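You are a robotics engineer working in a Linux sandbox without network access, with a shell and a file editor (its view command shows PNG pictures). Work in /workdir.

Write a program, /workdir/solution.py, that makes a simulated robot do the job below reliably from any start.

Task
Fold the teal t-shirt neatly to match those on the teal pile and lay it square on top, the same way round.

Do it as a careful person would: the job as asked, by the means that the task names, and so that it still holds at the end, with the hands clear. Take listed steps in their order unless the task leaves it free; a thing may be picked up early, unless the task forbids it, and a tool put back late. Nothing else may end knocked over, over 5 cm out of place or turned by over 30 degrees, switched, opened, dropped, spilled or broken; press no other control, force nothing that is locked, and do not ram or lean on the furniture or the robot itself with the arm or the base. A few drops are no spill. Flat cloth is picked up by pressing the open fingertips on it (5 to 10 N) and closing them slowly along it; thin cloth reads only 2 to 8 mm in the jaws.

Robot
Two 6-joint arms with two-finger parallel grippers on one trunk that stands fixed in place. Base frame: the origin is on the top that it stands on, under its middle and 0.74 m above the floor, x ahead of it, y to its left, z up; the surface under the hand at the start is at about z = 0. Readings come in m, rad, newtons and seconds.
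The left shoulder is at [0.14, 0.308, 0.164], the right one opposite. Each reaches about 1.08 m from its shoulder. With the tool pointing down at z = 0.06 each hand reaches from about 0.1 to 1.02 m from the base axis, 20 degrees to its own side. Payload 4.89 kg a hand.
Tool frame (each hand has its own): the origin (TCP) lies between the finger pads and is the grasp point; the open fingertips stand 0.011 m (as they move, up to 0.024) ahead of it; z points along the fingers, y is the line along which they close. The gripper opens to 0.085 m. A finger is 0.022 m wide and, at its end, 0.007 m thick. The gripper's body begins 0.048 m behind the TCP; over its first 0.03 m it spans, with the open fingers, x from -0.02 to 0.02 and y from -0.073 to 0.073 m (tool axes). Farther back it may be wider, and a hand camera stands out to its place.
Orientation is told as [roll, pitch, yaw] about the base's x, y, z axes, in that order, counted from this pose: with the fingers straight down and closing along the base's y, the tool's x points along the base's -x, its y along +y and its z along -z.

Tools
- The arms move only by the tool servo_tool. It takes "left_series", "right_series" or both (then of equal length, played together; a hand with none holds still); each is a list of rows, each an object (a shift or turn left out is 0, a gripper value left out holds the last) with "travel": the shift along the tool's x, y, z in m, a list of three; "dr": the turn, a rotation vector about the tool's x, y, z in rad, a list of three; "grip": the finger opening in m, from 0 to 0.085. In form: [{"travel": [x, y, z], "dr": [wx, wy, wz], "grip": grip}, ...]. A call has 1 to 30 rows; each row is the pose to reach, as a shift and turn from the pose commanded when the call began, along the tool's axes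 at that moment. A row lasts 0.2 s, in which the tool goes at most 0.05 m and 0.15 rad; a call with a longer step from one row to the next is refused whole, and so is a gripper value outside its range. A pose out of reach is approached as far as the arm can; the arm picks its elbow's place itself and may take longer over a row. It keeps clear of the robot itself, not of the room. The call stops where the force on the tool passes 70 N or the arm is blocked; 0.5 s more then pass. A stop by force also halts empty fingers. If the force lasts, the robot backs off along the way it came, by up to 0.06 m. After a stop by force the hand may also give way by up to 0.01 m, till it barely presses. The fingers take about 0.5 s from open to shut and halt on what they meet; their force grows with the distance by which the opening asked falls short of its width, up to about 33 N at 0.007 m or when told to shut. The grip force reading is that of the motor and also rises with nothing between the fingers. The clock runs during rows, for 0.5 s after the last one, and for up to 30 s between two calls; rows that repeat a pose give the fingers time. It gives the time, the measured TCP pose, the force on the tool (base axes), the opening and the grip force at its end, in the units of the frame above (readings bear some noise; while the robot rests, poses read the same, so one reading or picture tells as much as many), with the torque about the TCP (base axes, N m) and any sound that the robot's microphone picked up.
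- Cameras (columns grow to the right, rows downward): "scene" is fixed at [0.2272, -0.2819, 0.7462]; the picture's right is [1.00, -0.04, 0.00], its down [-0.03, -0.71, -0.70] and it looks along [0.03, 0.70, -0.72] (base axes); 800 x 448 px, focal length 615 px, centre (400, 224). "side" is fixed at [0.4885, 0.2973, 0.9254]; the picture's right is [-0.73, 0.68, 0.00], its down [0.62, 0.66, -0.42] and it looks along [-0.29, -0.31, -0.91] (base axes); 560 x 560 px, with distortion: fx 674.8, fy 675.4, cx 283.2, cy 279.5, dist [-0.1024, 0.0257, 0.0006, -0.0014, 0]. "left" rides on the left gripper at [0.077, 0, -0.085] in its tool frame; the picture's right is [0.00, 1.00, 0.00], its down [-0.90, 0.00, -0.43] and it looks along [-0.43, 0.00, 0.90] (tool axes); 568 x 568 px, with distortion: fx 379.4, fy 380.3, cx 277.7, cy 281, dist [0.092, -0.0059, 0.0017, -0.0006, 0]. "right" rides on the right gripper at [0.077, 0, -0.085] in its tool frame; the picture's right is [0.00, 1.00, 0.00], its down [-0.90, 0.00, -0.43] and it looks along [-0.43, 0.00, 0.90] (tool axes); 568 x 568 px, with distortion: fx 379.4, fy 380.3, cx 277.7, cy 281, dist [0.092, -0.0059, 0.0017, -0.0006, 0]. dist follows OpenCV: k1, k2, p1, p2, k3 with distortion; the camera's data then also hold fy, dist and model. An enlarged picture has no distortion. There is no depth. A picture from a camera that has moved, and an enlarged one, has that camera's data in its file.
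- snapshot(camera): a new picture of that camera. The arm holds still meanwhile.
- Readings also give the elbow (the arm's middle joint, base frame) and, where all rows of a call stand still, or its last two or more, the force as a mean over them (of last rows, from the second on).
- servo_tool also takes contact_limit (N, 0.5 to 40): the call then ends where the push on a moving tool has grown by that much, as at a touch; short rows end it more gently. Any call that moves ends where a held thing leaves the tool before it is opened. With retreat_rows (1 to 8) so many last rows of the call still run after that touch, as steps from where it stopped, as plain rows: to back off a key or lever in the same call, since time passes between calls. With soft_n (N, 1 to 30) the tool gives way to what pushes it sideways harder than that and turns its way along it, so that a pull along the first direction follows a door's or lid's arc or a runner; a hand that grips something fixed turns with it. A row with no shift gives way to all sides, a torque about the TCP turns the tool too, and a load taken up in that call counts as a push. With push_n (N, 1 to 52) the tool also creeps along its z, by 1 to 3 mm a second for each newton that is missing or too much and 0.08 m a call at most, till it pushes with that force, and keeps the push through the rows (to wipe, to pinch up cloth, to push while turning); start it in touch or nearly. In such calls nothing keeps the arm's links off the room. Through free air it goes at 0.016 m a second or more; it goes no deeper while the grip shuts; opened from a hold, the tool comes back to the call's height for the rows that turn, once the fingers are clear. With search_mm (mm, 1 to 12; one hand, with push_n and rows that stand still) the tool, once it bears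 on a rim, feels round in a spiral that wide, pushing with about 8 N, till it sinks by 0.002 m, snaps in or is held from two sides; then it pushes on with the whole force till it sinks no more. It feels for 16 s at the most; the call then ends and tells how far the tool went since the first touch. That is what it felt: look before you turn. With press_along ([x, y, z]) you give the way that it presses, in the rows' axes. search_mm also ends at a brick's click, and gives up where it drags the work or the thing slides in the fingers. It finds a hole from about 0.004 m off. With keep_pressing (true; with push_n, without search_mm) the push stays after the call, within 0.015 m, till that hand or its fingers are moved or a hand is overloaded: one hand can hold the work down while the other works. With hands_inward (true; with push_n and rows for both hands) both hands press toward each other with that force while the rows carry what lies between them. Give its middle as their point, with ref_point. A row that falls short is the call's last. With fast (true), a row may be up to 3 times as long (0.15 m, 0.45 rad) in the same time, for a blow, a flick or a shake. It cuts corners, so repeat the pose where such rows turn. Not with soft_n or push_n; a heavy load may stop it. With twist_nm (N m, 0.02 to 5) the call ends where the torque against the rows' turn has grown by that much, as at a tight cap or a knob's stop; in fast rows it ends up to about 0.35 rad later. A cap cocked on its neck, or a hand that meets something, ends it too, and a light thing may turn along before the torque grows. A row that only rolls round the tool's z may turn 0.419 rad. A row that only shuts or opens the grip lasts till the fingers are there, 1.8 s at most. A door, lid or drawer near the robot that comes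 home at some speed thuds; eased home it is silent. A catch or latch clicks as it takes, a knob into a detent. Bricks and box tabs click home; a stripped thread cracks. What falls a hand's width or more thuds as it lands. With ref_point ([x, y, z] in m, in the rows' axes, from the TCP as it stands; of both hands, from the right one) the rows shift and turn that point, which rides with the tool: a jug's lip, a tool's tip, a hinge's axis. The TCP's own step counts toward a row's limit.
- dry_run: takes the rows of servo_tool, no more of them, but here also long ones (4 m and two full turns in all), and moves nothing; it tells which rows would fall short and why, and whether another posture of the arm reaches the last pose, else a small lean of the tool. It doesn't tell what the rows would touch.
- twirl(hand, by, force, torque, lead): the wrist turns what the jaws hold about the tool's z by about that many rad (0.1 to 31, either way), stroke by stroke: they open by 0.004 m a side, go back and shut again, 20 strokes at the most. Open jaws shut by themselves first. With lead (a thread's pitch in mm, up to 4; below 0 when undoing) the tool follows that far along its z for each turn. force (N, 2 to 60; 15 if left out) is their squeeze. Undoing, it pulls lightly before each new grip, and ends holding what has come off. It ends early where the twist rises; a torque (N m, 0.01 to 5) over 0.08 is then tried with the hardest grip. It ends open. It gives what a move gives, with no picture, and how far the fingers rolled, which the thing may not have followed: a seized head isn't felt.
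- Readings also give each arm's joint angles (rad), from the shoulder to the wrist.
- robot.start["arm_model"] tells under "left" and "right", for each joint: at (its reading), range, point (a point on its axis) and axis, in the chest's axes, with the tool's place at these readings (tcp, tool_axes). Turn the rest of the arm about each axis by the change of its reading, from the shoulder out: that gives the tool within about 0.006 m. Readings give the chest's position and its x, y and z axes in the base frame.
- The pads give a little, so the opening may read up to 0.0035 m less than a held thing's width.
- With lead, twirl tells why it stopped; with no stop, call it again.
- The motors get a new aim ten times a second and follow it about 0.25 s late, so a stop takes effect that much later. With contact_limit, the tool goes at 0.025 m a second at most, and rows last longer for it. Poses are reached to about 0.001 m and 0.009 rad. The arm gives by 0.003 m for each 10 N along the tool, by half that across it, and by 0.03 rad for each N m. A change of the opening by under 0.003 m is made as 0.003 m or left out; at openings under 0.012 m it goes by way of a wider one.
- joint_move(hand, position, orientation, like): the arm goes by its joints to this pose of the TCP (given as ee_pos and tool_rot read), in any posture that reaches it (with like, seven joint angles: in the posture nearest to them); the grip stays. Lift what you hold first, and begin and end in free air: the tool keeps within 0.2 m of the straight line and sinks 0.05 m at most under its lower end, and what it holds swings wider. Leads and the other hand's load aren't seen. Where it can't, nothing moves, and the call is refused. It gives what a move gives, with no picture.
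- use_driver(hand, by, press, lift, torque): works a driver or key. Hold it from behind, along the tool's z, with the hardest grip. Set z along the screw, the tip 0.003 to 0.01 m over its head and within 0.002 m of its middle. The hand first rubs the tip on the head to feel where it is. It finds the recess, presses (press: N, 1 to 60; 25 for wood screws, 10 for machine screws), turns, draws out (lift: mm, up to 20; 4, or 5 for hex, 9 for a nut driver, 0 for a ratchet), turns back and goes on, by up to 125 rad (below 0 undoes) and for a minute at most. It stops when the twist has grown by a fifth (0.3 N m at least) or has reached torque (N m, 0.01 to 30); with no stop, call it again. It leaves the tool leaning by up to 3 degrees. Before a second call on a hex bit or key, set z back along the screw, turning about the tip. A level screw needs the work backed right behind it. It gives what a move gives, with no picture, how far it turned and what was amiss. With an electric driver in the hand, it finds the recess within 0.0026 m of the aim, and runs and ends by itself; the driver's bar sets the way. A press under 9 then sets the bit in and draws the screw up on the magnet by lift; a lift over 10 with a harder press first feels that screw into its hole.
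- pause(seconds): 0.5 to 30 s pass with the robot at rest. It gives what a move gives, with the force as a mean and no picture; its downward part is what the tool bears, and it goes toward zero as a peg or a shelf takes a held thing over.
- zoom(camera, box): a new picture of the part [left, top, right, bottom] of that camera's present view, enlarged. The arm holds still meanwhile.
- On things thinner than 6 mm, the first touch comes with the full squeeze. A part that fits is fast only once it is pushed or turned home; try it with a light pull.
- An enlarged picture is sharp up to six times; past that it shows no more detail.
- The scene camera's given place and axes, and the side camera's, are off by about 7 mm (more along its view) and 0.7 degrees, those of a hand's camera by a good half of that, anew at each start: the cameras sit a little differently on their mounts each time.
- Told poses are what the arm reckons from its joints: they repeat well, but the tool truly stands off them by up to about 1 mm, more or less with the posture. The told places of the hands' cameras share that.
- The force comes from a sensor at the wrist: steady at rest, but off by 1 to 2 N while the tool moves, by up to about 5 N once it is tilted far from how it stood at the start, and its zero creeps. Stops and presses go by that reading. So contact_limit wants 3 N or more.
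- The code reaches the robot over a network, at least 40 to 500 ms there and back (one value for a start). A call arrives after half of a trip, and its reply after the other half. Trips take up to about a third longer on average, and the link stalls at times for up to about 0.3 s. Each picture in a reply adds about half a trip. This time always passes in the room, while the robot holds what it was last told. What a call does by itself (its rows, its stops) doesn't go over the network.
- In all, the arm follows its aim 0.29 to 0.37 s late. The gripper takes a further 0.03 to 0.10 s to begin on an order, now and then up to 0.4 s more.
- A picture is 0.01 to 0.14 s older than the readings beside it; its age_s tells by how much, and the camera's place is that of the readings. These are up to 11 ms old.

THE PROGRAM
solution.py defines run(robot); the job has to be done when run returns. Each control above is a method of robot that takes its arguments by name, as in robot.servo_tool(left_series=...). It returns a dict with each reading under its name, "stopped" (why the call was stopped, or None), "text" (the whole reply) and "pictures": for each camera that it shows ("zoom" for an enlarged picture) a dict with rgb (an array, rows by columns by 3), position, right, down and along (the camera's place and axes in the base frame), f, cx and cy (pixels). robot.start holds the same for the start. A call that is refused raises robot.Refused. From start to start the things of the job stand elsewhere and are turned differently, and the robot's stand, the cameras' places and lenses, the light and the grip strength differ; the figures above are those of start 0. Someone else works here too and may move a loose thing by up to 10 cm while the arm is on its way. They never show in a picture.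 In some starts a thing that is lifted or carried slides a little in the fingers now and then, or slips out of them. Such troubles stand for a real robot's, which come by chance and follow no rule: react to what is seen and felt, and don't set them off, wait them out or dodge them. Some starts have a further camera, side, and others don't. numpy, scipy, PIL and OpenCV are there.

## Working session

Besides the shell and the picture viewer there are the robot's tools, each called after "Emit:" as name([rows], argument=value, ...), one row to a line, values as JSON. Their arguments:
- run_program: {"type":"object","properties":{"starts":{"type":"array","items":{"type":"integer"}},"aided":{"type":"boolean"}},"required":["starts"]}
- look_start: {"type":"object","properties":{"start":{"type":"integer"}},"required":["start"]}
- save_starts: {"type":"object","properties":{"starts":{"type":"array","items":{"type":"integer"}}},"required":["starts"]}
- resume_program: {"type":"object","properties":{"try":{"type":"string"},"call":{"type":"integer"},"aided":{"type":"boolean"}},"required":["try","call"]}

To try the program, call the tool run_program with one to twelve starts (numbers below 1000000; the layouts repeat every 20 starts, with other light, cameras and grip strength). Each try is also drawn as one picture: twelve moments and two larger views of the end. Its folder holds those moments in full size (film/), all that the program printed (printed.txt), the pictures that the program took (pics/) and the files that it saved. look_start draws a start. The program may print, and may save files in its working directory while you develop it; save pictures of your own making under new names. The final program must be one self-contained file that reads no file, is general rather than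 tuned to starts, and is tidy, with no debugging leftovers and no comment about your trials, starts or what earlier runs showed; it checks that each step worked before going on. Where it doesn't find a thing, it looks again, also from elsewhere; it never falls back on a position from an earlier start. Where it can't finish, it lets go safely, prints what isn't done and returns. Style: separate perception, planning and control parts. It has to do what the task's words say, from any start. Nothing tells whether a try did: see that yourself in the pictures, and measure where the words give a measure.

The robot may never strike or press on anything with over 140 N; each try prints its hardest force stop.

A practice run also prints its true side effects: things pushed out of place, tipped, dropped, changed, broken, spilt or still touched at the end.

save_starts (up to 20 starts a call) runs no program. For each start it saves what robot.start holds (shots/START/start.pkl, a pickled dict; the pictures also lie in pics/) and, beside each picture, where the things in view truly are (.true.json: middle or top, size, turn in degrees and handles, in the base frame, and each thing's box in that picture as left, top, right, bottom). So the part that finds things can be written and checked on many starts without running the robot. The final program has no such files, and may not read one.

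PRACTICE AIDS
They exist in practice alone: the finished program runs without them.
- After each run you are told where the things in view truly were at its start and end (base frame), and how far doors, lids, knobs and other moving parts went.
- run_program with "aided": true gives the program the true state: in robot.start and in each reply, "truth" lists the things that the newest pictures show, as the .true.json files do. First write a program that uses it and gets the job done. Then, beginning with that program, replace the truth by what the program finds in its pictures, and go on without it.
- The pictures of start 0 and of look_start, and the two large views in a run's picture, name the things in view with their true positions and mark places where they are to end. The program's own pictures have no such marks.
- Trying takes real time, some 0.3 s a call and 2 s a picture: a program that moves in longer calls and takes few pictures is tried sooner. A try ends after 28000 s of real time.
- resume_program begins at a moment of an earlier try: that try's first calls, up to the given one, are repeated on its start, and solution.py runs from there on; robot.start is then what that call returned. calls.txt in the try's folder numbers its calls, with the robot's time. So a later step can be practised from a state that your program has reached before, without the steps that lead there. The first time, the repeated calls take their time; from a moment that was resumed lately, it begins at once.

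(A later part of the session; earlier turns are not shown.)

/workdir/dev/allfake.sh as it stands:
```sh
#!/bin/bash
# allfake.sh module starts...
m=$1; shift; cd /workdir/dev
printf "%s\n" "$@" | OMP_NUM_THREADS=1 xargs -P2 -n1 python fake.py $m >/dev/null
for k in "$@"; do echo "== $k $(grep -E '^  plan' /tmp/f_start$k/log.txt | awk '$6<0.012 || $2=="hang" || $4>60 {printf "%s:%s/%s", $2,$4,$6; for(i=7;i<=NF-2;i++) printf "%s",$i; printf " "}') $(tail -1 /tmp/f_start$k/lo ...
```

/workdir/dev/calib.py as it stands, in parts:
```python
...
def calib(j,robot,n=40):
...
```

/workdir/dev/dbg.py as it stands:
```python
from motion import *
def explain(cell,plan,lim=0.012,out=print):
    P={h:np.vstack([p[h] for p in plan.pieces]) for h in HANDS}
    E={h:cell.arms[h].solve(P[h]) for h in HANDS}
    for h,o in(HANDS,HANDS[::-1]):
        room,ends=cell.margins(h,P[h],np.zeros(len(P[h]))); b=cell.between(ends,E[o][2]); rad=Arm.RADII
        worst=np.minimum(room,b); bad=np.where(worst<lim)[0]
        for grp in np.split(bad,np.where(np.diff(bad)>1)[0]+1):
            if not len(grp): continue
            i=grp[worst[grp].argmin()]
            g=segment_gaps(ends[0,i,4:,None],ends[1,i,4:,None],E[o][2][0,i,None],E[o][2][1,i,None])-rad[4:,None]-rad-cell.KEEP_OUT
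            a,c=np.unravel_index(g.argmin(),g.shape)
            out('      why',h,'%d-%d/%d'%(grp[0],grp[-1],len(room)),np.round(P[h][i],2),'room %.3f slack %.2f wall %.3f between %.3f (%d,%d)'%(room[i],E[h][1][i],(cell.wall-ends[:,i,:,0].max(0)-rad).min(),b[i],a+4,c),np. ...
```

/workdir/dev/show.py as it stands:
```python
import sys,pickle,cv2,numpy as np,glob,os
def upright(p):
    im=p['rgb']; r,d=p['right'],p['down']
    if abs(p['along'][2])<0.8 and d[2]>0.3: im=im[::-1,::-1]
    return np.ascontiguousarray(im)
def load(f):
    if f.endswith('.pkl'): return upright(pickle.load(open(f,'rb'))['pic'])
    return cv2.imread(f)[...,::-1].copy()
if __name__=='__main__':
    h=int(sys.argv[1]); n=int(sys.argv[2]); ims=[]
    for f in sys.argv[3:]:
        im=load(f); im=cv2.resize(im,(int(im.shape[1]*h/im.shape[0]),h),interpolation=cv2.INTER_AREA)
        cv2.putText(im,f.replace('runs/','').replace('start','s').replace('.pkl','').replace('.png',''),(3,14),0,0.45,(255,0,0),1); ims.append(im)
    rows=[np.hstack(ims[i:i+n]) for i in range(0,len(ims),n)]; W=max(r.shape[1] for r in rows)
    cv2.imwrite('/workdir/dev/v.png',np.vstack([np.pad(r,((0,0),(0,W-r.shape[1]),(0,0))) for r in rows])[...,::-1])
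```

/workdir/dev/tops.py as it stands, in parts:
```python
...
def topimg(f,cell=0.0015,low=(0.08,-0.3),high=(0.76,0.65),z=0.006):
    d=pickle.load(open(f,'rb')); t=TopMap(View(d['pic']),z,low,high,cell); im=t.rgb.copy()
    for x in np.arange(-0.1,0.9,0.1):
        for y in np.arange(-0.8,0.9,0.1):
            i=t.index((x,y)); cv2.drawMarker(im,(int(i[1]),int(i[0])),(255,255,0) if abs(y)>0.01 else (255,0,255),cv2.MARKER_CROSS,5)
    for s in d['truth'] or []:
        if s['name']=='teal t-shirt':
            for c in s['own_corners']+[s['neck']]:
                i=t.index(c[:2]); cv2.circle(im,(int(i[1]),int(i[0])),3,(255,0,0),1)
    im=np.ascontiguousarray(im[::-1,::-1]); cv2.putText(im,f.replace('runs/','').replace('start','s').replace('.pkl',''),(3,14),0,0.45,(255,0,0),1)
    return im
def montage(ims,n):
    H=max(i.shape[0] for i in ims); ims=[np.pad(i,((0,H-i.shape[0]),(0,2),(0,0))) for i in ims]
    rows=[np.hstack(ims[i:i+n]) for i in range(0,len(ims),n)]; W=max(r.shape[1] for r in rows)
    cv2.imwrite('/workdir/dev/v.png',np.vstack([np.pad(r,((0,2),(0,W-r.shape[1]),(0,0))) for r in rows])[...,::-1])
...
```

```bash
cd /workdir; grep -v "^  plan\|why" runs/005_start0/log.txt | sed 's/teal t-shirt//' | cut -c1-215 | head -52; python dev/tops.py 4 2.2 runs/005_start{0,1,2,3,4,6,7,12,15,16,18}/*_half.pkl
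```

```text
start 0 {'turn': 0.8}
wall 0.68 left 0.638
[1 servo] 3s n6 sim 2.4 t=2.4 l [0.448,0.15,0.593] [0.0,0.2,0.0] F[0.2,-0.5,-0.3] o0.0851 r [0.349,-0.28,0.516] [0.0,0.3,-0.0] F[-0.4,0.3,-0.5] o0.0851
[2 snaps] 2s pile {centre: [0.268,0.213,0.026],top_z: 0.08,own_corners: [[0.223,0.173,0.006],[0.233,0.226,0.002],[0.288,0.184,0.001],[0.22,0.351,0.007]],lies_open: 0.2,neck: [0.294,0.262,0.002]}
  # pile [0.231, -0.198] -248.199 0.884
[3 snaps] 2s heap {centre: [0.268,0.213,0.026],top_z: 0.08,own_corners: [[0.223,0.173,0.006],[0.233,0.226,0.002],[0.288,0.184,0.001],[0.22,0.351,0.007]],lies_open: 0.2,neck: [0.294,0.262,0.002]}
[4 servo] 2s n5 sim 3.1 t=5.5 l [0.34,0.487,0.523] [0.0,0.2,-0.0] F[0.2,-0.7,0.4] o0.0851 r [0.349,-0.28,0.516] [0.0,0.3,-0.0] F[-0.2,0.3,-0.9] o0.0851
[5 snaps] 2s heap2 {centre: [0.268,0.213,0.026],top_z: 0.08,own_corners: [[0.223,0.173,0.006],[0.233,0.226,0.002],[0.288,0.184,0.001],[0.22,0.351,0.007]],lies_open: 0.2,neck: [0.294,0.262,0.002]}
[6 servo] 8s n16 sim 6.8 t=12.3 l [0.0,0.847,0.462] [0.0,-0.2,1.8] F[0.6,0.0,0.1] o0.0851 r [0.21,0.322,0.049] [-0.0,-0.2,1.9] F[0.3,0.8,-0.2] o0.0499
[7 servo] 46s n11 sim 3.1 t=15.4 l [0.0,0.847,0.462] [0.0,-0.2,1.8] F[0.8,0.0,0.0] o0.0851 r [0.233,0.33,0.039] [-0.0,-0.2,1.9] F[-0.2,0.8,-1.4] o0.0044
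[8 servo] 92s n29 sim 6.7 t=22.1 l [0.448,0.255,0.356] [-0.0,0.0,-0.4] F[0.3,0.9,-0.2] o0.0851 r [0.449,-0.111,0.384] [-0.0,-0.7,0.8] F[0.1,2.6,-0.2] o0.0039
[9 snaps] 6s tail {centre: [0.457,-0.031,0.105],top_z: 0.379,own_corners: [[0.412,-0.03,0.008],[0.452,0.198,0.003],[0.511,0.051,0.006],[0.476,-0.092,0.376]],lies_open: 0.25,neck: [0.511,-0.101,0.105]}
  # tail [0.444, 0.196] 1.726 0.513
[10 servo] 27s n6 sim 3.0 t=25.1 l [0.445,0.191,0.048] [-0.0,0.0,0.2] F[1.0,0.5,0.3] o0.0499 r [0.449,-0.111,0.384] [-0.0,-0.7,0.8] F[0.0,2.7,-0.1] o0.0039
[11 servo] 82s n11 sim 3.2 t=28.3 l [0.448,0.167,0.038] [-0.0,0.0,0.2] F[0.6,0.9,0.3] o0.0028 r [0.449,-0.11,0.384] [-0.0,-0.7,0.8] F[0.1,2.4,-0.4] o0.0039
[12 servo] 68s n8 sim 2.7 t=31.0 l [0.38,0.3,0.424] [-0.0,0.0,0.0] F[0.0,-0.3,-1.2] o0.0028 r [0.368,-0.209,0.424] [-0.0,-0.7,0.7] F[0.1,1.9,-0.1] o0.0039
[13 servo] 80s n10 sim 3.6 t=34.6 l [0.38,0.358,0.424] [-0.0,0.0,0.0] F[0.6,-2.0,-0.8] o0.0028 r [0.368,-0.208,0.424] [-0.0,-0.7,0.7] F[0.5,4.8,-0.7] o0.0039
     !! STOP stopped in row 10 (left hand): the force on the tool changed by as much as was asked; the commanded pose now lies on the row's line, as far along as the tool go
[14 servo] 149s n29 sim 7.3 t=41.9 l [0.621,0.359,0.046] [-0.0,-0.4,0.0] F[0.7,1.4,-0.5] o0.0028 r [0.504,0.036,0.454] [0.0,0.2,0.7] F[0.0,0.6,-1.0] o0.0851
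[15 snaps] 7s diag {centre: [0.538,0.085,0.005],top_z: 0.042,own_corners: [[0.492,0.131,0.002],[0.638,0.36,0.031],[0.304,0.192,0.011],[0.675,-0.175,0.001]],lies_open: 0.71,neck: [0.409,-0.07,0.002]}
  # sleeve [0.408, -0.086] 0.767 0.888 1
[16 servo] 76s n7 sim 4.1 t=46.0 l [0.622,0.368,0.045] [-0.4,-0.4,0.0] F[1.1,2.4,-0.3] o0.0028 r [0.31,0.194,0.048] [-0.0,0.0,0.8] F[0.7,0.0,0.5] o0.0504
[17 servo] 66s n11 sim 3.1 t=49.1 l [0.622,0.368,0.045] [-0.4,-0.4,0.0] F[1.1,2.3,-0.2] o0.0028 r [0.327,0.176,0.038] [-0.0,0.0,0.8] F[0.0,0.7,-1.2] o0.0039
[18 servo] 97s n20 sim 5.0 t=54.1 l [0.279,0.359,0.502] [0.0,0.0,1.6] F[0.4,1.0,-0.4] o0.0028 r [0.184,0.034,0.581] [0.0,-0.0,1.6] F[0.7,0.8,-1.0] o0.0032
[19 servo] 111s n23 sim 5.6 t=59.7 l [0.546,0.361,0.035] [-0.4,0.0,1.6] F[1.3,1.0,-0.1] o0.0028 r [0.467,0.034,0.034] [-0.4,-0.0,1.6] F[0.4,0.6,1.0] o0.0032
[20 servo] 39s n7 sim 2.4 t=62.1 l [0.504,0.36,0.093] [-0.0,-0.0,1.6] F[0.6,0.8,0.1] o0.04 r [0.424,0.034,0.092] [-0.0,0.0,1.6] F[0.6,0.3,-1.6] o0.04
[21 servo] 4s n7 sim 2.8 t=64.9 l [0.447,0.146,0.594] [0.0,0.2,0.0] F[0.3,0.0,0.2] o0.0849 r [0.331,-0.198,0.427] [0.0,0.3,0.0] F[0.3,-0.2,-1.1] o0.0851
[22 snaps] 3s half {centre: [0.495,0.14,0.006],top_z: 0.037,own_corners: [[0.374,0.368,0.002],[0.539,0.373,0.007],[0.452,0.034,0.007],[0.269,0.049,0.001]],lies_open: 0.68,neck: [0.528,-0.074,0.002]}
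  # half [0.541, -0.083] 1.562 0.547 [-0.076, -0.072] 0.122 False
[23 servo] 4s n8 sim 4.4 t=69.3 l [0.361,0.351,0.048] [-0.0,0.0,1.6] F[0.7,-0.1,-0.8] o0.0504 r [0.272,0.044,0.047] [-0.0,0.0,1.6] F[0.1,0.3,-0.1] o0.0504
[24 servo] 53s n11 sim 3.2 t=72.5 l [0.386,0.351,0.038] [-0.0,0.0,1.6] F[0.5,-0.1,-0.5] o0.0023 r [0.296,0.043,0.038] [-0.0,0.0,1.6] F[-0.3,1.0,-0.6] o0.0021
[25 servo] 63s n8 sim 2.5 t=75.0 l [0.458,0.351,0.038] [0.2,0.0,1.6] F[0.4,-0.8,-0.3] o0.0023 r [0.542,0.042,0.037] [0.2,0.0,1.6] F[-1.0,0.5,-1.8] o0.0021
[26 servo] 37s n7 sim 2.5 t=77.5 l [0.504,0.35,0.094] [-0.0,0.0,1.6] F[0.1,0.1,0.1] o0.04 r [0.589,0.042,0.093] [0.0,0.0,1.6] F[-0.3,0.1,-0.6] o0.04
[27 servo] 8s n7 sim 2.6 t=80.1 l [0.447,0.145,0.594] [0.0,0.2,-0.0] F[-0.2,0.1,0.0] o0.0851 r [0.331,-0.199,0.426] [0.0,0.3,0.0] F[-0.8,0.4,-1.1] o0.0851
[28 snaps] 3s strip {centre: [0.517,0.141,0.008],top_z: 0.036,own_corners: [[0.439,0.371,0.011],[0.538,0.374,0.007],[0.46,0.032,0.011],[0.559,0.047,0.018]],lies_open: 0.52,neck: [0.525,-0.073,0.002]}
  # strip [0.513, 0.157] 1.571 0.92 [0.214, 0.478]
[29 servo] 5s n9 sim 5.4 t=85.5 l [0.582,0.393,0.049] [-0.0,0.0,-0.0] F[1.0,0.5,0.5] o0.0504 r [0.428,0.37,0.05] [-0.0,-0.4,0.0] F[1.0,0.0,0.5] o0.0497
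[30 servo] 41s n11 sim 3.3 t=88.8 l [0.582,0.368,0.04] [-0.1,0.0,-0.0] F[0.9,1.1,0.2] o0.0023 r [0.426,0.345,0.04] [-0.1,-0.4,0.0] F[0.7,0.5,0.1] o0.0023
[31 servo] 65s n13 sim 3.5 t=92.3 l [0.582,-0.057,0.043] [0.4,0.0,-0.0] F[0.6,-1.1,0.6] o0.0023 r [0.427,-0.058,0.046] [0.4,-0.4,-0.0] F[-0.9,1.9,0.8] o0.0023
[32 servo] 29s n7 sim 2.4 t=94.7 l [0.581,-0.099,0.101] [0.0,-0.0,0.0] F[0.4,0.4,0.3] o0.0396 r [0.427,-0.101,0.103] [-0.0,-0.4,0.0] F[0.5,0.3,-0.1] o0.0405
[33 servo] 3s n7 sim 2.4 t=97.1 l [0.447,0.145,0.593] [0.0,0.2,0.0] F[0.7,0.0,-0.7] o0.0851 r [0.331,-0.199,0.426] [0.0,0.3,0.0] F[-0.2,0.2,-1.9] o0.0851
[34 snaps] 2s packet {centre: [0.515,0.049,0.014],top_z: 0.046,own_corners: [[0.441,-0.073,0.013],[0.548,-0.066,0.009],[0.458,0.03,0.009],[0.557,0.047,0.013]],lies_open: 0.27,neck: [0.527,-0.073,0.002]}
  # packet [0.512, 0.037] 1.552 0.935 [0.216, 0.239]
[35 snaps] 2s pile {centre: [0.515,0.049,0.014],top_z: 0.046,own_corners: [[0.441,-0.073,0.013],[0.548,-0.066,0.009],[0.458,0.03,0.009],[0.557,0.047,0.013]],lies_open: 0.27,neck: [0.527,-0.073,0.002]}
  # pile [0.23, -0.197] -247.62 0.888
[36 servo] 12s n8 sim 11.1 t=108.2 l [0.431,-0.068,0.048] [0.1,-0.3,-0.0] F[1.1,1.6,0.0] o0.0651 r [0.586,-0.074,0.046] [0.1,0.0,-0.0] F[0.3,0.4,0.0] o0.0649
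[37 servo] 46s n11 sim 3.1 t=111.3 l [0.429,-0.039,0.04] [0.2,-0.3,-0.0] F[1.0,0.9,0.3] o0.0044 r [0.586,-0.044,0.04] [0.2,-0.0,-0.0] F[-0.3,0.8,-0.5] o0.006
[38 servo] 81s n23 sim 5.6 t=116.9 l [0.079,-0.17,0.272] [-0.4,-0.3,-1.2] F[1.2,-0.2,-0.4] o0.0039 r [0.138,-0.317,0.272] [-0.4,0.0,-1.2] F[-0.4,-0.2,-0.9] o0.006
[39 servo] 61s n10 sim 2.9 t=119.8 l [0.277,-0.093,0.079] [-0.4,-0.1,-1.2] F[-0.4,-0.3,2.6] o0.0039 r [0.338,-0.243,0.08] [-0.5,0.4,-1.2] F[-1.0,0.9,-0.6] o0.006
[40 servo] 50s n7 sim 2.4 t=122.2 l [0.316,-0.077,0.136] [0.0,-0.1,-1.2] F[0.7,0.3,-0.8] o0.0405 r [0.377,-0.228,0.138] [-0.0,0.4,-1.2] F[-0.4,1.4,-1.2] o0.0405
[41 servo] 9s n6 sim 2.3 t=124.5 l [0.448,0.144,0.594] [0.0,0.2,-0.0] F[0.6,-0.2,-0.6] o0.0851 r [0.373,-0.198,0.415] [-0.0,0.4,-0.0] F[0.3,0.7,-0.8] o0.0851
[42 snaps] 2s piled {centre: [0.292,-0.175,0.047],top_z: 0.09,own_corners: [[0.269,-0.083,0.073],[0.321,-0.228,0.074],[0.338,-0.104,0.053],[0.358,-0.139,0.008]],lies_open: 0.29,neck: [0.446,-0.142,0.006]}
```

View /workdir/dev/v.png

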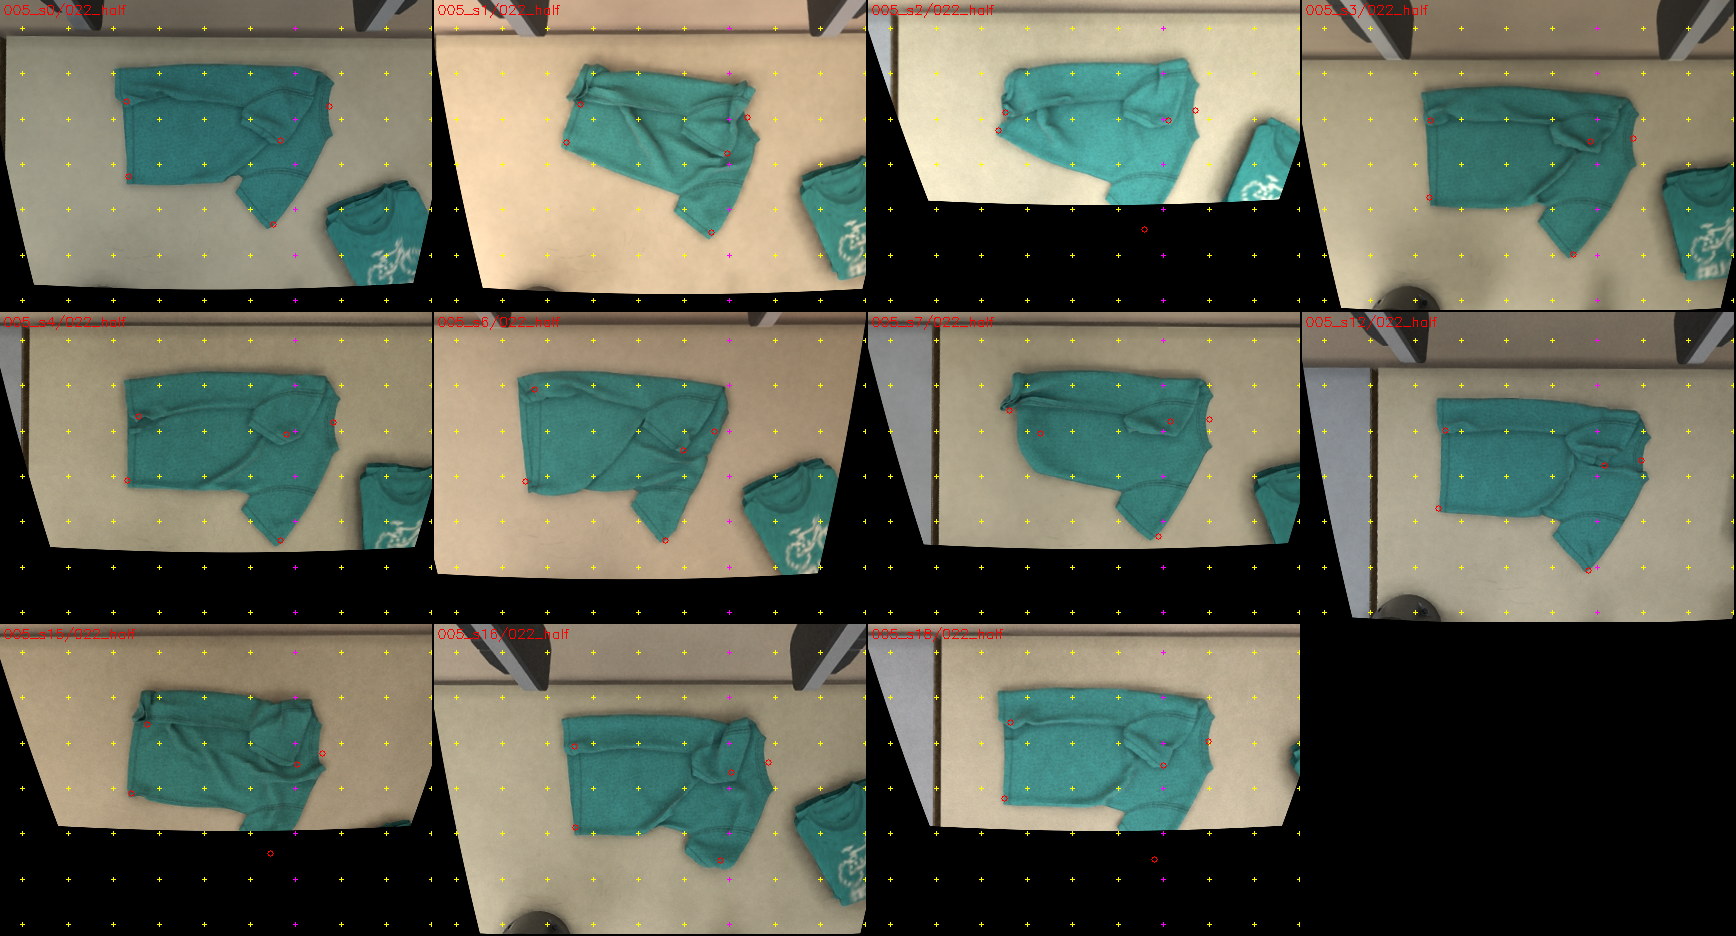

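```bash
cd /workdir; python - <<'E'
import sys,glob; sys.path.insert(0,'dev')
from tops import *
ims=[]
for t in('strip','packet'):
    ims+=[topimg(glob.glob(f'runs/005_start{k}/*_{t}.pkl')[0],0.0014,(0.32,-0.17),(0.68,0.46 if t=='strip' else 0.22)) for k in (0,3,4,6,12,16,18)]
ims=ims[:7]+[np.zeros((10,10,3),np.uint8)]+ims[7:]
montage(ims,4)
E
for k in 0 1 2 3 4 6 7 12 15 16 18; do echo $k $(grep "# tail\|# sleeve\|# half\|# strip\|# packet" runs/005_start$k/log.txt | tr -d '#' | cut -c1-90); done
```

```text
0 tail [0.444, 0.196] 1.726 0.513 sleeve [0.408, -0.086] 0.767 0.888 1 half [0.541, -0.083] 1.562 0.547 [-0.076, -0.072] 0.122 False strip [0.513, 0.157] 1.571 0.92 [0.214, 0.478] packet [0.512, 0.037] 1.552 0.935 [0.216, 0.239]
1 tail [0.43, 0.144] 1.342 0.464 sleeve [0.415, -0.077] 0.759 0.782 1 half [0.48, -0.126] 1.324 0.411 [-0.056, -0.036] 0.101 False
2 tail [0.428, 0.178] 1.645 0.496 sleeve [0.453, -0.067] 0.846 0.875 1 half [0.416, 0.395] -1.518 0.35 [0.036, -0.161] 0.103 False
3 tail [0.514, 0.102] 0.862 0.514 sleeve [0.355, -0.065] 0.771 0.886 1 half [0.498, -0.093] 1.586 0.575 [-0.055, -0.083] 0.124 False strip [0.463, 0.146] 1.608 0.902 [0.22, 0.474] packet [0.466, 0.022] 1.596 0.894 [0.217, 0.241]
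4 tail [0.448, 0.184] 1.862 0.502 sleeve [0.414, -0.087] 0.785 0.826 1 half [0.542, -0.106] 1.528 0.602 [-0.083, -0.063] 0.126 False strip [0.523, 0.138] 1.579 0.93 [0.212, 0.47] packet [0.525, 0.012] 1.571 0.906 [0.214, 0.24]
6 tail [0.524, 0.1] 1.107 0.514 sleeve [0.43, -0.024] 0.813 0.824 1 half [0.563, 0.014] 1.598 0.471 [-0.047, -0.084] 0.116 False strip [0.524, 0.235] 1.571 0.89 [0.208, 0.458] packet [0.52, 0.119] 1.535 0.927 [0.212, 0.228]
7 tail [0.452, 0.154] 1.488 0.471 sleeve [0.435, -0.075] 0.809 0.787 1 half [0.521, -0.13] 1.39 0.445 [-0.09, -0.034] 0.11 False
12 tail [0.402, 0.182] 1.656 0.5 sleeve [0.369, -0.095] 0.771 0.895 1 half [0.477, -0.13] 1.503 0.643 [-0.066, -0.072] 0.122 False strip [0.465, 0.122] 1.505 0.917 [0.21, 0.472] packet [0.455, -0.006] 1.488 0.919 [0.209, 0.242]
15 tail [0.448, 0.156] 0.89 0.481 sleeve [0.458, -0.077] 0.776 0.758 1 half [0.519, -0.112] 1.473 0.404 [-0.059, -0.06] 0.104 False
16 tail [0.47, 0.146] 1.288 0.545 sleeve [0.355, -0.06] 0.79 0.827 1 half [0.495, -0.111] 1.597 0.531 [-0.051, -0.083] 0.118 False strip [0.469, 0.127] 1.683 0.886 [0.216, 0.465] packet [0.487, 0.018] 1.74 0.902 [0.216, 0.235]
18 tail [0.484, 0.2] 1.342 0.518 sleeve [0.431, -0.095] 0.789 0.842 1 half [0.546, -0.12] 1.567 0.602 [-0.057, -0.077] 0.12 False strip [0.514, 0.126] 1.571 0.916 [0.208, 0.476] packet [0.513, 0.004] 1.55 0.935 [0.207, 0.24]
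```

View /workdir/dev/v.png

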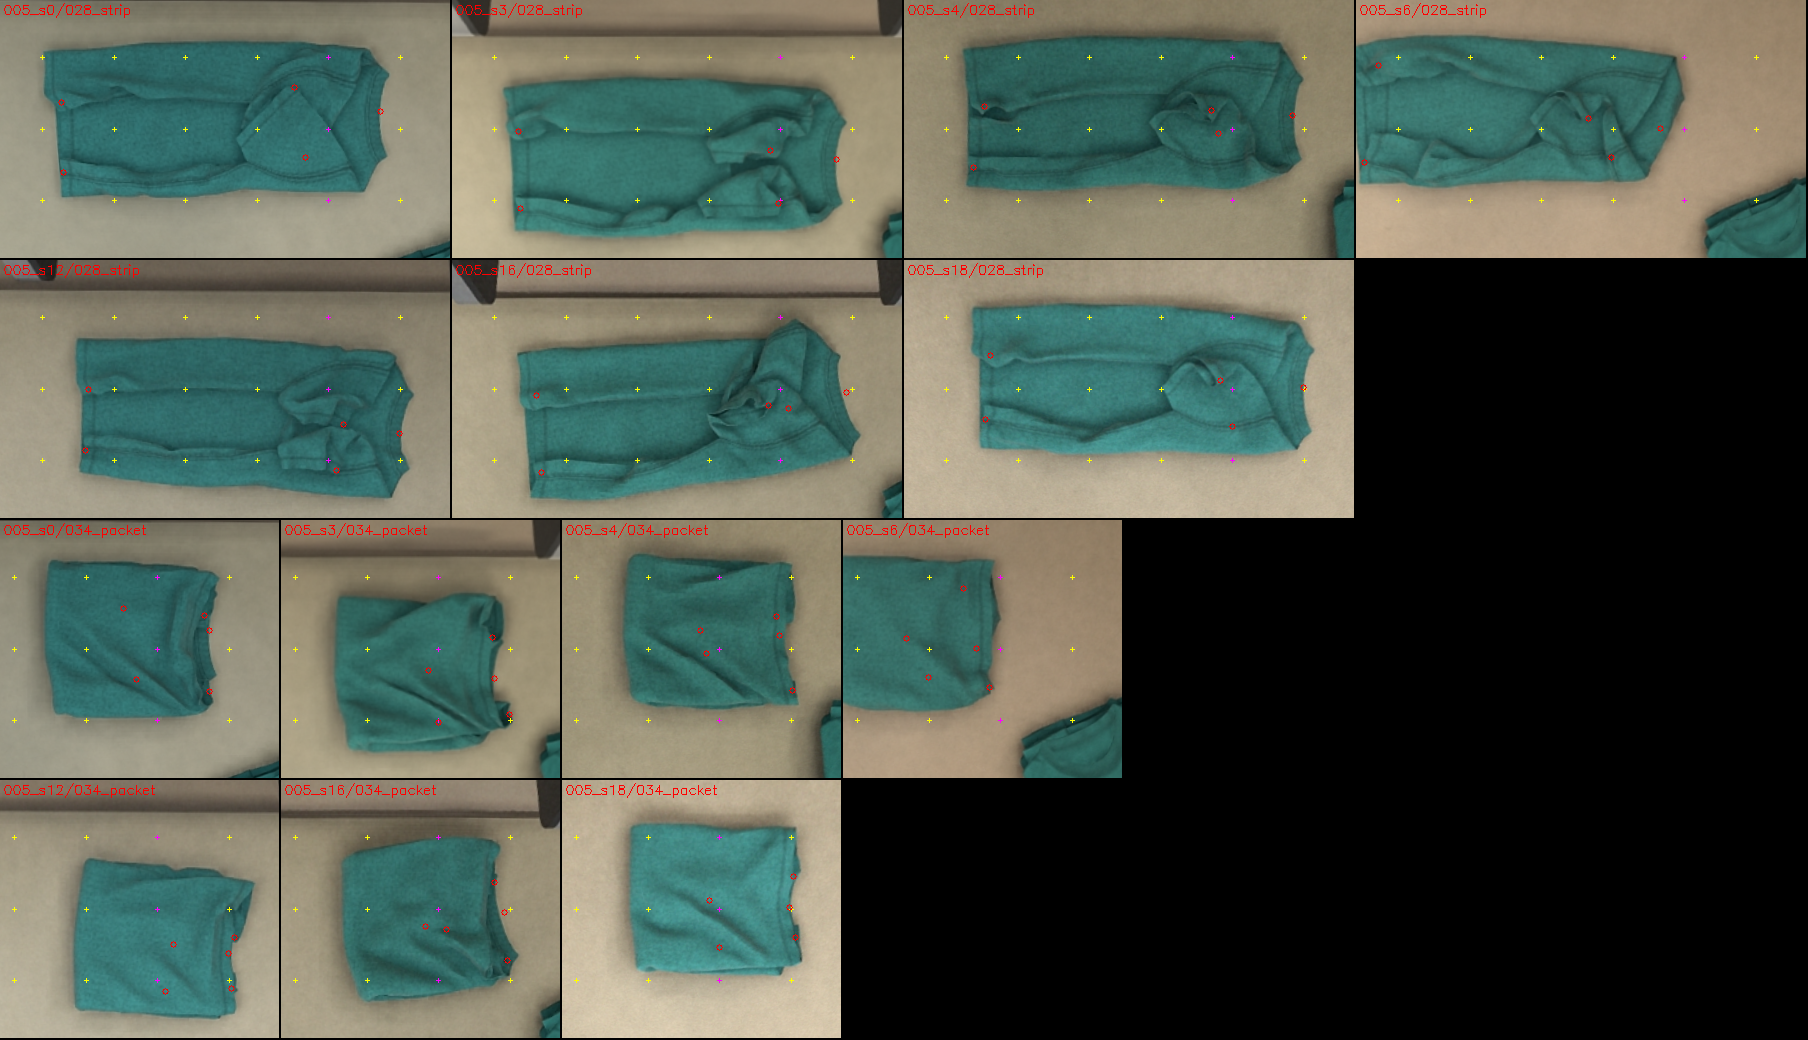

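```bash
cd /workdir; for k in 0 3 4 6 18; do echo $k; grep -A9 "# packet" runs/005_start$k/log.txt | grep servo | sed -n 2,3p | sed 's/.*t=[0-9.]* //' | cut -c1-170; done; ls runs/005_start18/film; python dev/show.py 400 4 runs/005_start{0,3,4,6,18}/*_piled.pkl runs/005_start18/film/{09,10}*
```

```text
0
l [0.429,-0.039,0.04] [0.2,-0.3,-0.0] F[1.0,0.9,0.3] o0.0044 r [0.586,-0.044,0.04] [0.2,-0.0,-0.0] F[-0.3,0.8,-0.5] o0.006
l [0.079,-0.17,0.272] [-0.4,-0.3,-1.2] F[1.2,-0.2,-0.4] o0.0039 r [0.138,-0.317,0.272] [-0.4,0.0,-1.2] F[-0.4,-0.2,-0.9] o0.006
3
l [0.385,-0.059,0.041] [0.2,-0.3,0.0] F[-0.7,0.2,-1.5] o0.0039 r [0.543,-0.056,0.04] [0.2,0.0,0.0] F[-0.2,0.1,0.3] o0.0028
l [0.13,-0.186,0.275] [-0.4,-0.3,-1.4] F[1.8,2.3,-1.3] o0.0036 r [0.152,-0.34,0.273] [-0.4,-0.1,-1.4] F[1.2,1.0,-0.3] o0.0025
4
l [0.444,-0.068,0.041] [0.2,-0.2,-0.0] F[0.2,-0.4,-0.5] o0.0048 r [0.604,-0.067,0.041] [0.2,0.2,0.0] F[-0.6,-1.1,0.4] o0.0048
l [0.237,-0.152,0.274] [-0.4,-0.1,-1.6] F[1.7,-0.6,0.7] o0.0048 r [0.237,-0.313,0.273] [-0.4,0.4,-1.6] F[-0.4,0.3,0.4] o0.0045
6
l [0.438,0.05,0.041] [0.2,-0.2,-0.0] F[0.4,0.1,0.0] o0.0047 r [0.597,0.041,0.041] [0.2,0.2,-0.0] F[0.2,-0.2,-0.3] o0.0043
l [0.153,-0.144,0.262] [-0.4,-0.1,-1.1] F[-0.1,0.2,-0.1] o0.0047 r [0.223,-0.288,0.262] [-0.4,0.4,-1.1] F[-0.1,-0.6,-0.2] o0.0043
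18
l [0.432,-0.055,0.039] [0.1,-0.2,-0.0] F[1.6,-0.5,-0.6] o0.0073 r [0.591,-0.06,0.04] [0.1,0.2,-0.0] F[-0.1,0.0,0.5] o0.0045
l [0.277,-0.394,0.256] [-0.4,-0.1,-1.1] F[-0.8,-0.5,-1.3] o0.0067 r [0.349,-0.54,0.258] [-0.4,0.4,-1.1] F[0.7,0.7,-0.6] o0.0045
00_0s.png
01_12s.png
02_21s.png
03_34s.png
04_40s.png
05_58s.png
06_66s.png
07_82s.png
08_89s.png
09_103s.png
10_113s.png
11_121s.png
```

View /workdir/dev/v.png

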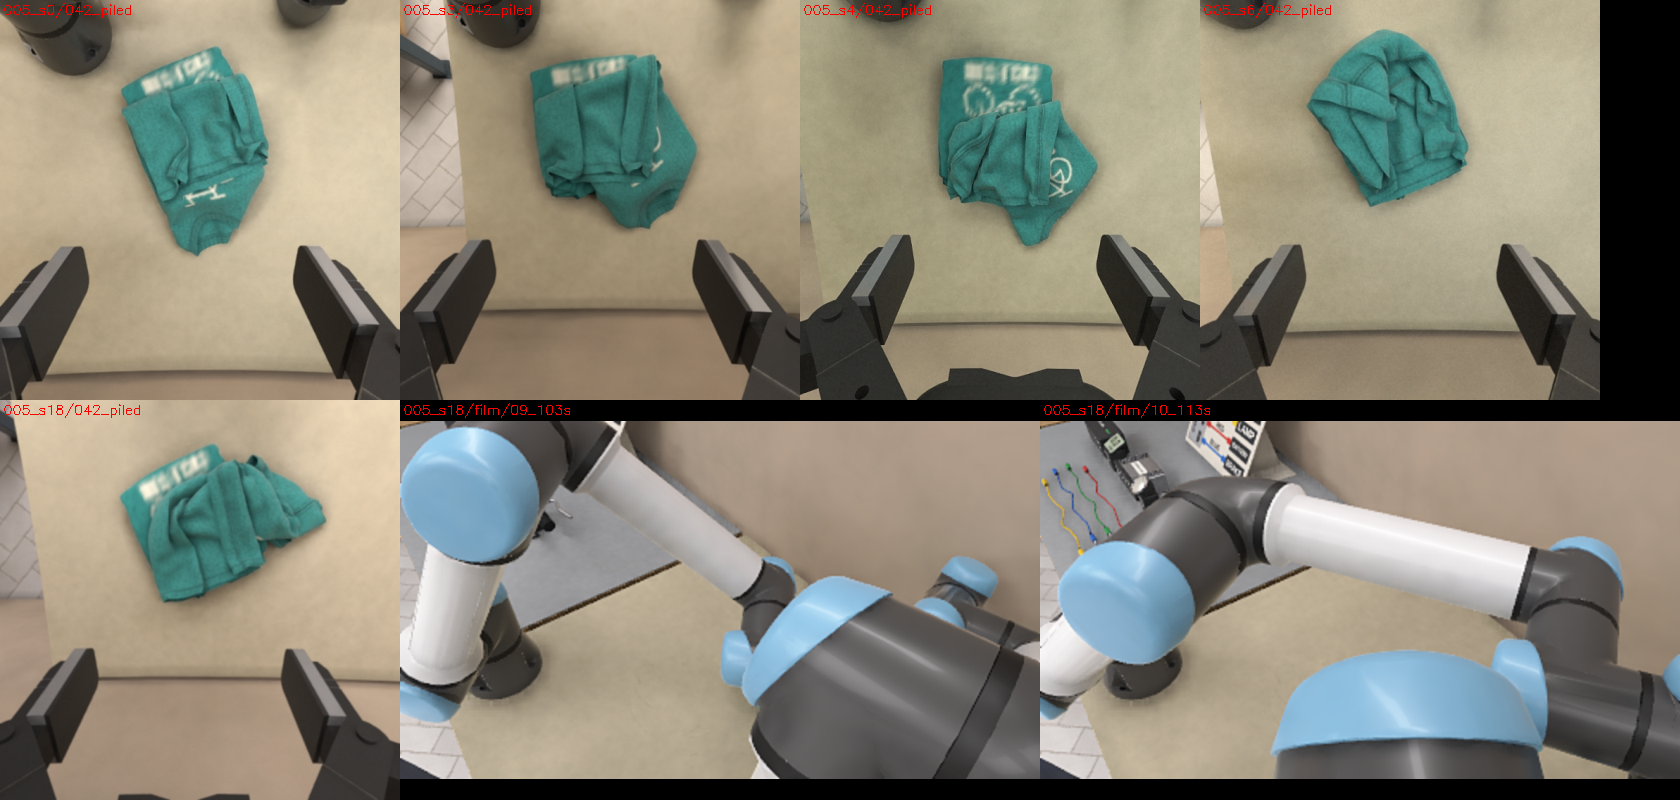

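```bash
cd /workdir; python - <<'E'
import sys,glob,re; sys.path.insert(0,'dev')
from tops import *
ims=[]
for k in (0,12,18,4,16,3,6,2,15,1,7):
    f=glob.glob(f'runs/005_start{k}/*_tail.pkl')[0]; lo,hi,c=(0.30,-0.08),(0.62,0.26),0.0012
    im=topimg(f,c,lo,hi); m=re.search(r'# tail \[(.*), (.*)\] (\S+)',open(f'runs/005_start{k}/log.txt').read()); x,y,a=map(float,m.groups())
    P=lambda x,y:(int((hi[1]-y)/c),int((hi[0]-x)/c))
    cv2.line(im,P(x+.02*np.cos(a),y+.02*np.sin(a)),P(x-.03*np.cos(a),y-.03*np.sin(a)),(255,255,255),1); ims.append(im)
f=glob.glob(f'runs/005_start9/*_heap.pkl')[0]; ims.append(topimg(f,c,(0.12,0.04),(0.44,0.38)))
montage(ims,6)
E
grep "servo" runs/005_start9/log.txt | sed -n 3,5p | cut -c1-200;  for k in 0 12 18 4 16 3 6 2 15 1 7; do echo $k $(grep "^\[1[13] " runs/005_start$k/log.txt | sed 's/.*t=[0-9.]* //; s/ \[[-0-9.]*,[-0-9.]*,[-0-9.]*\] F/ F/g'); done
```

```text
[6 servo] 17s n16 sim 6.0 t=10.1 l [-0.0,0.847,0.463] [0.0,-0.2,1.8] F[0.2,0.4,-0.1] o0.0853 r [0.268,0.298,0.048] [-0.0,-0.1,1.3] F[0.6,-0.5,0.5] o0.0495
[7 servo] 72s n11 sim 3.4 t=13.5 l [-0.0,0.847,0.463] [0.0,-0.2,1.8] F[0.3,0.2,0.0] o0.0853 r [0.292,0.292,0.039] [-0.0,-0.1,1.3] F[0.2,-0.3,-0.1] o0.0032
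[8 servo] 84s n29 sim 6.6 t=20.1 l [0.448,0.175,0.356] [0.0,0.0,-0.4] F[0.3,0.0,0.2] o0.0853 r [0.444,-0.181,0.384] [-0.0,-0.7,0.1] F[-1.0,-0.1,0.3] o0.0032
0 l [0.448,0.167,0.038] F[0.6,0.9,0.3] o0.0028 r [0.449,-0.11,0.384] F[0.1,2.4,-0.4] o0.0039 l [0.38,0.358,0.424] F[0.6,-2.0,-0.8] o0.0028 r [0.368,-0.208,0.424] F[0.5,4.8,-0.7] o0.0039
12 l [0.404,0.152,0.038] F[-0.2,-0.5,0.4] o0.0028 r [0.423,-0.111,0.384] F[0.6,0.4,0.6] o0.0048 l [0.333,0.351,0.424] F[-0.6,-2.4,0.3] o0.0028 r [0.325,-0.206,0.425] F[1.1,2.7,0.6] o0.0048
18 l [0.477,0.171,0.037] F[0.3,0.4,-0.7] o0.0032 r [0.448,-0.111,0.384] F[0.8,1.3,-0.1] o0.004 l [0.39,0.358,0.424] F[-0.2,-2.8,-1.0] o0.0032 r [0.378,-0.208,0.424] F[1.0,3.9,0.6] o0.004
4 l [0.456,0.156,0.038] F[0.1,0.6,-0.2] o0.0032 r [0.458,-0.115,0.385] F[-1.0,1.2,-0.6] o0.0045 l [0.39,0.35,0.424] F[0.6,-2.9,-0.4] o0.0029 r [0.378,-0.205,0.424] F[-0.5,4.6,-1.5] o0.0045
16 l [0.461,0.118,0.038] F[0.4,0.0,-0.6] o0.0035 r [0.412,-0.181,0.384] F[1.2,0.3,-1.1] o0.0032 l [0.328,0.378,0.424] F[0.3,-2.8,-0.6] o0.0024 r [0.319,-0.2,0.425] F[1.1,2.8,-0.3] o0.0032
3 l [0.494,0.08,0.038] F[0.1,0.9,-1.2] o0.0028 r [0.415,-0.171,0.384] F[0.3,-0.4,-0.6] o0.0039 l [0.328,0.373,0.424] F[-0.2,-2.0,-0.7] o0.0028 r [0.319,-0.203,0.425] F[-0.8,3.1,0.3] o0.0039
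6 l [0.515,0.083,0.038] F[0.1,0.1,0.1] o0.0025 r [0.447,-0.171,0.384] F[0.4,0.4,-1.2] o0.004 l [0.389,0.416,0.424] F[-0.4,-3.2,-0.1] o0.0025 r [0.378,-0.142,0.424] F[0.7,3.9,0.2] o0.0036
2 l [0.431,0.149,0.037] F[-1.0,-0.3,-0.2] o0.0023 r [0.449,-0.11,0.384] F[-0.1,-1.4,-0.5] o0.004 l [0.39,0.349,0.423] F[-0.4,-4.2,-0.2] o0.0023 r [0.378,-0.208,0.423] F[-0.5,2.5,-0.2] o0.004
15 l [0.429,0.133,0.038] F[-0.4,0.2,-0.1] o0.0023 r [0.458,-0.116,0.384] F[1.5,0.8,-0.2] o0.004 l [0.39,0.356,0.424] F[-0.3,-2.4,-0.2] o0.0023 r [0.377,-0.209,0.424] F[1.7,3.3,-0.7] o0.004
1 l [0.423,0.115,0.038] F[0.1,-0.3,0.7] o0.0031 r [0.466,-0.114,0.384] F[1.1,-0.3,-1.7] o0.0039 l [0.372,0.346,0.424] F[0.1,-2.8,0.0] o0.0031 r [0.36,-0.208,0.424] F[-0.9,0.5,-2.2] o0.0039
7 l [0.45,0.125,0.038] F[0.2,0.3,-0.1] o0.0025 r [0.466,-0.114,0.384] F[0.5,0.6,-1.6] o0.0031 l [0.39,0.357,0.423] F[0.0,-3.2,-0.4] o0.0025 r [0.378,-0.208,0.424] F[1.1,4.2,0.8] o0.0031
```

View /workdir/dev/v.png

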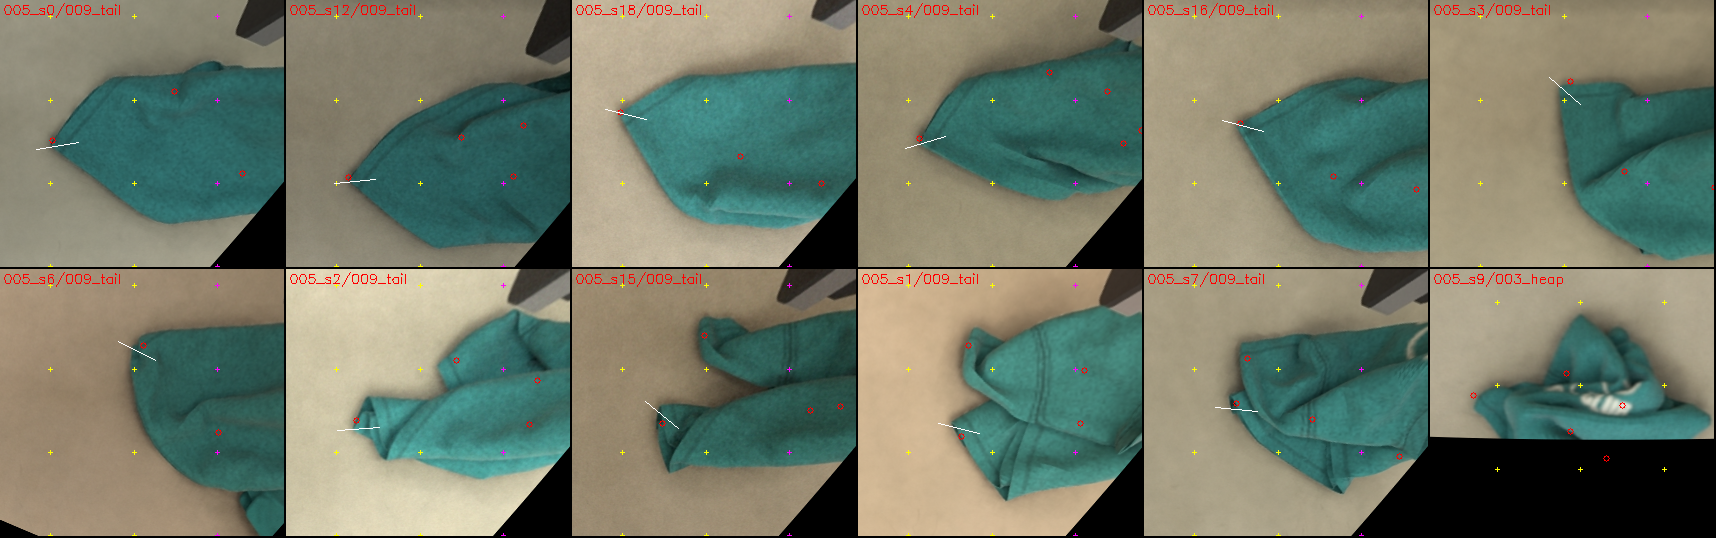

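```bash
cd /workdir; for k in 0 12 18 4 16 3 6 2 15 1 7; do echo $k $(grep -E "snaps.*(diag|half|strip|packet)" runs/005_start$k/log.txt | sed -E 's/.*s ([a-z]+) .*top_z: ([0-9.]+).*lies_open: ([0-9.]+).*/\1 \2 \3/'); done
python - <<'E'
import pickle,glob,re,collections
C=[c for f in glob.glob('/workdir/runs/005_start*/calib.pk') for c in pickle.load(open(f,'rb'))]
print(len(C)); n=collections.Counter(re.sub(r'-?\d+\.?\d*','#',t)[:260] for _,_,t in C)
for t,c in n.most_common(9): print(c,t)
E
```

```text
0 diag 0.042 0.71 half 0.037 0.68 strip 0.036 0.52 packet 0.046 0.27
12 diag 0.045 0.71 half 0.03 0.67 strip 0.034 0.5 packet 0.043 0.26
18 diag 0.033 0.7 half 0.031 0.69 strip 0.037 0.5 packet 0.043 0.25
4 diag 0.036 0.72 half 0.027 0.68 strip 0.042 0.51 packet 0.048 0.26
16 diag 0.043 0.73 half 0.041 0.65 strip 0.05 0.5 packet 0.053 0.26
3 diag 0.046 0.72 half 0.034 0.69 strip 0.038 0.53 packet 0.056 0.27
6 diag 0.041 0.68 half 0.034 0.66 strip 0.04 0.49 packet 0.049 0.26
2 diag 0.036 0.71 half 0.036 0.61
15 diag 0.039 0.57 half 0.041 0.61
1 diag 0.04 0.64 half 0.044 0.56
7 diag 0.034 0.66 half 0.044 0.61
0
```

```bash
cd /workdir; ls runs/005_start0; head -c 1200 runs/005_start0/calls.txt; head -3 runs/005_start0/log.txt | cut -c1-100; sed -n '/^def run/,$p' dev/exp4.py
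```

```text
002_pile.pkl
003_heap.pkl
005_heap2.pkl
009_tail.pkl
015_diag.pkl
022_half.pkl
028_strip.pkl
034_packet.pkl
035_pile.pkl
042_piled.pkl
calls.txt
film
film.png
log.txt
pics
printed.txt
solution.py
1 2.4 s servo_tool
2 2.7 s snapshot
3 3.3 s snapshot
4 5.5 s servo_tool
5 5.9 s snapshot
6 12.3 s servo_tool
7 15.4 s servo_tool
8 22.1 s servo_tool
9 22.5 s snapshot
10 25.1 s servo_tool
11 28.3 s servo_tool
12 31.0 s servo_tool
13 34.6 s servo_tool
14 41.9 s servo_tool
15 42.2 s snapshot
16 46.0 s servo_tool
17 49.1 s servo_tool
18 54.1 s servo_tool
19 59.7 s servo_tool
20 62.1 s servo_tool
21 64.9 s servo_tool
22 65.3 s snapshot
23 69.3 s servo_tool
24 72.5 s servo_tool
25 75.0 s servo_tool
26 77.5 s servo_tool
27 80.1 s servo_tool
28 80.5 s snapshot
29 85.5 s servo_tool
30 88.8 s servo_tool
31 92.3 s servo_tool
32 94.7 s servo_tool
33 97.1 s servo_tool
34 97.6 s snapshot
35 98.2 s snapshot
36 108.2 s servo_tool
37 111.3 s servo_tool
38 116.9 s servo_tool
39 119.8 s servo_tool
40 122.2 s servo_tool
41 124.5 s servo_tool
42 124.8 s snapshot
start 0 {'turn': 0.8}
wall 0.68 left 0.638
  plan posts cost 3 margin 0.061 [None] cpu 0.6
def run(robot):
    s=Spy(robot); moves.TUNE.update(BASE); moves.TUNE.update(VAR.get(s.k,{})); log('start',s.k,VAR.get(s.k))
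    j=job.Job(s)
    if hasattr(robot,"fake"): robot.job=j
    log('wall',j.wall,'left',j.left_edge)
    if not hasattr(robot,'fake'):
        from calib import calib
        calib(j,s)
    try: j.work(); log('DONE')
    except job.Setback as e:
        log('SETBACK',e); print('setback',e)
        for h in job.HANDS: j.view(h,'fail')
    except Exception: log(traceback.format_exc()); print('crash')
```

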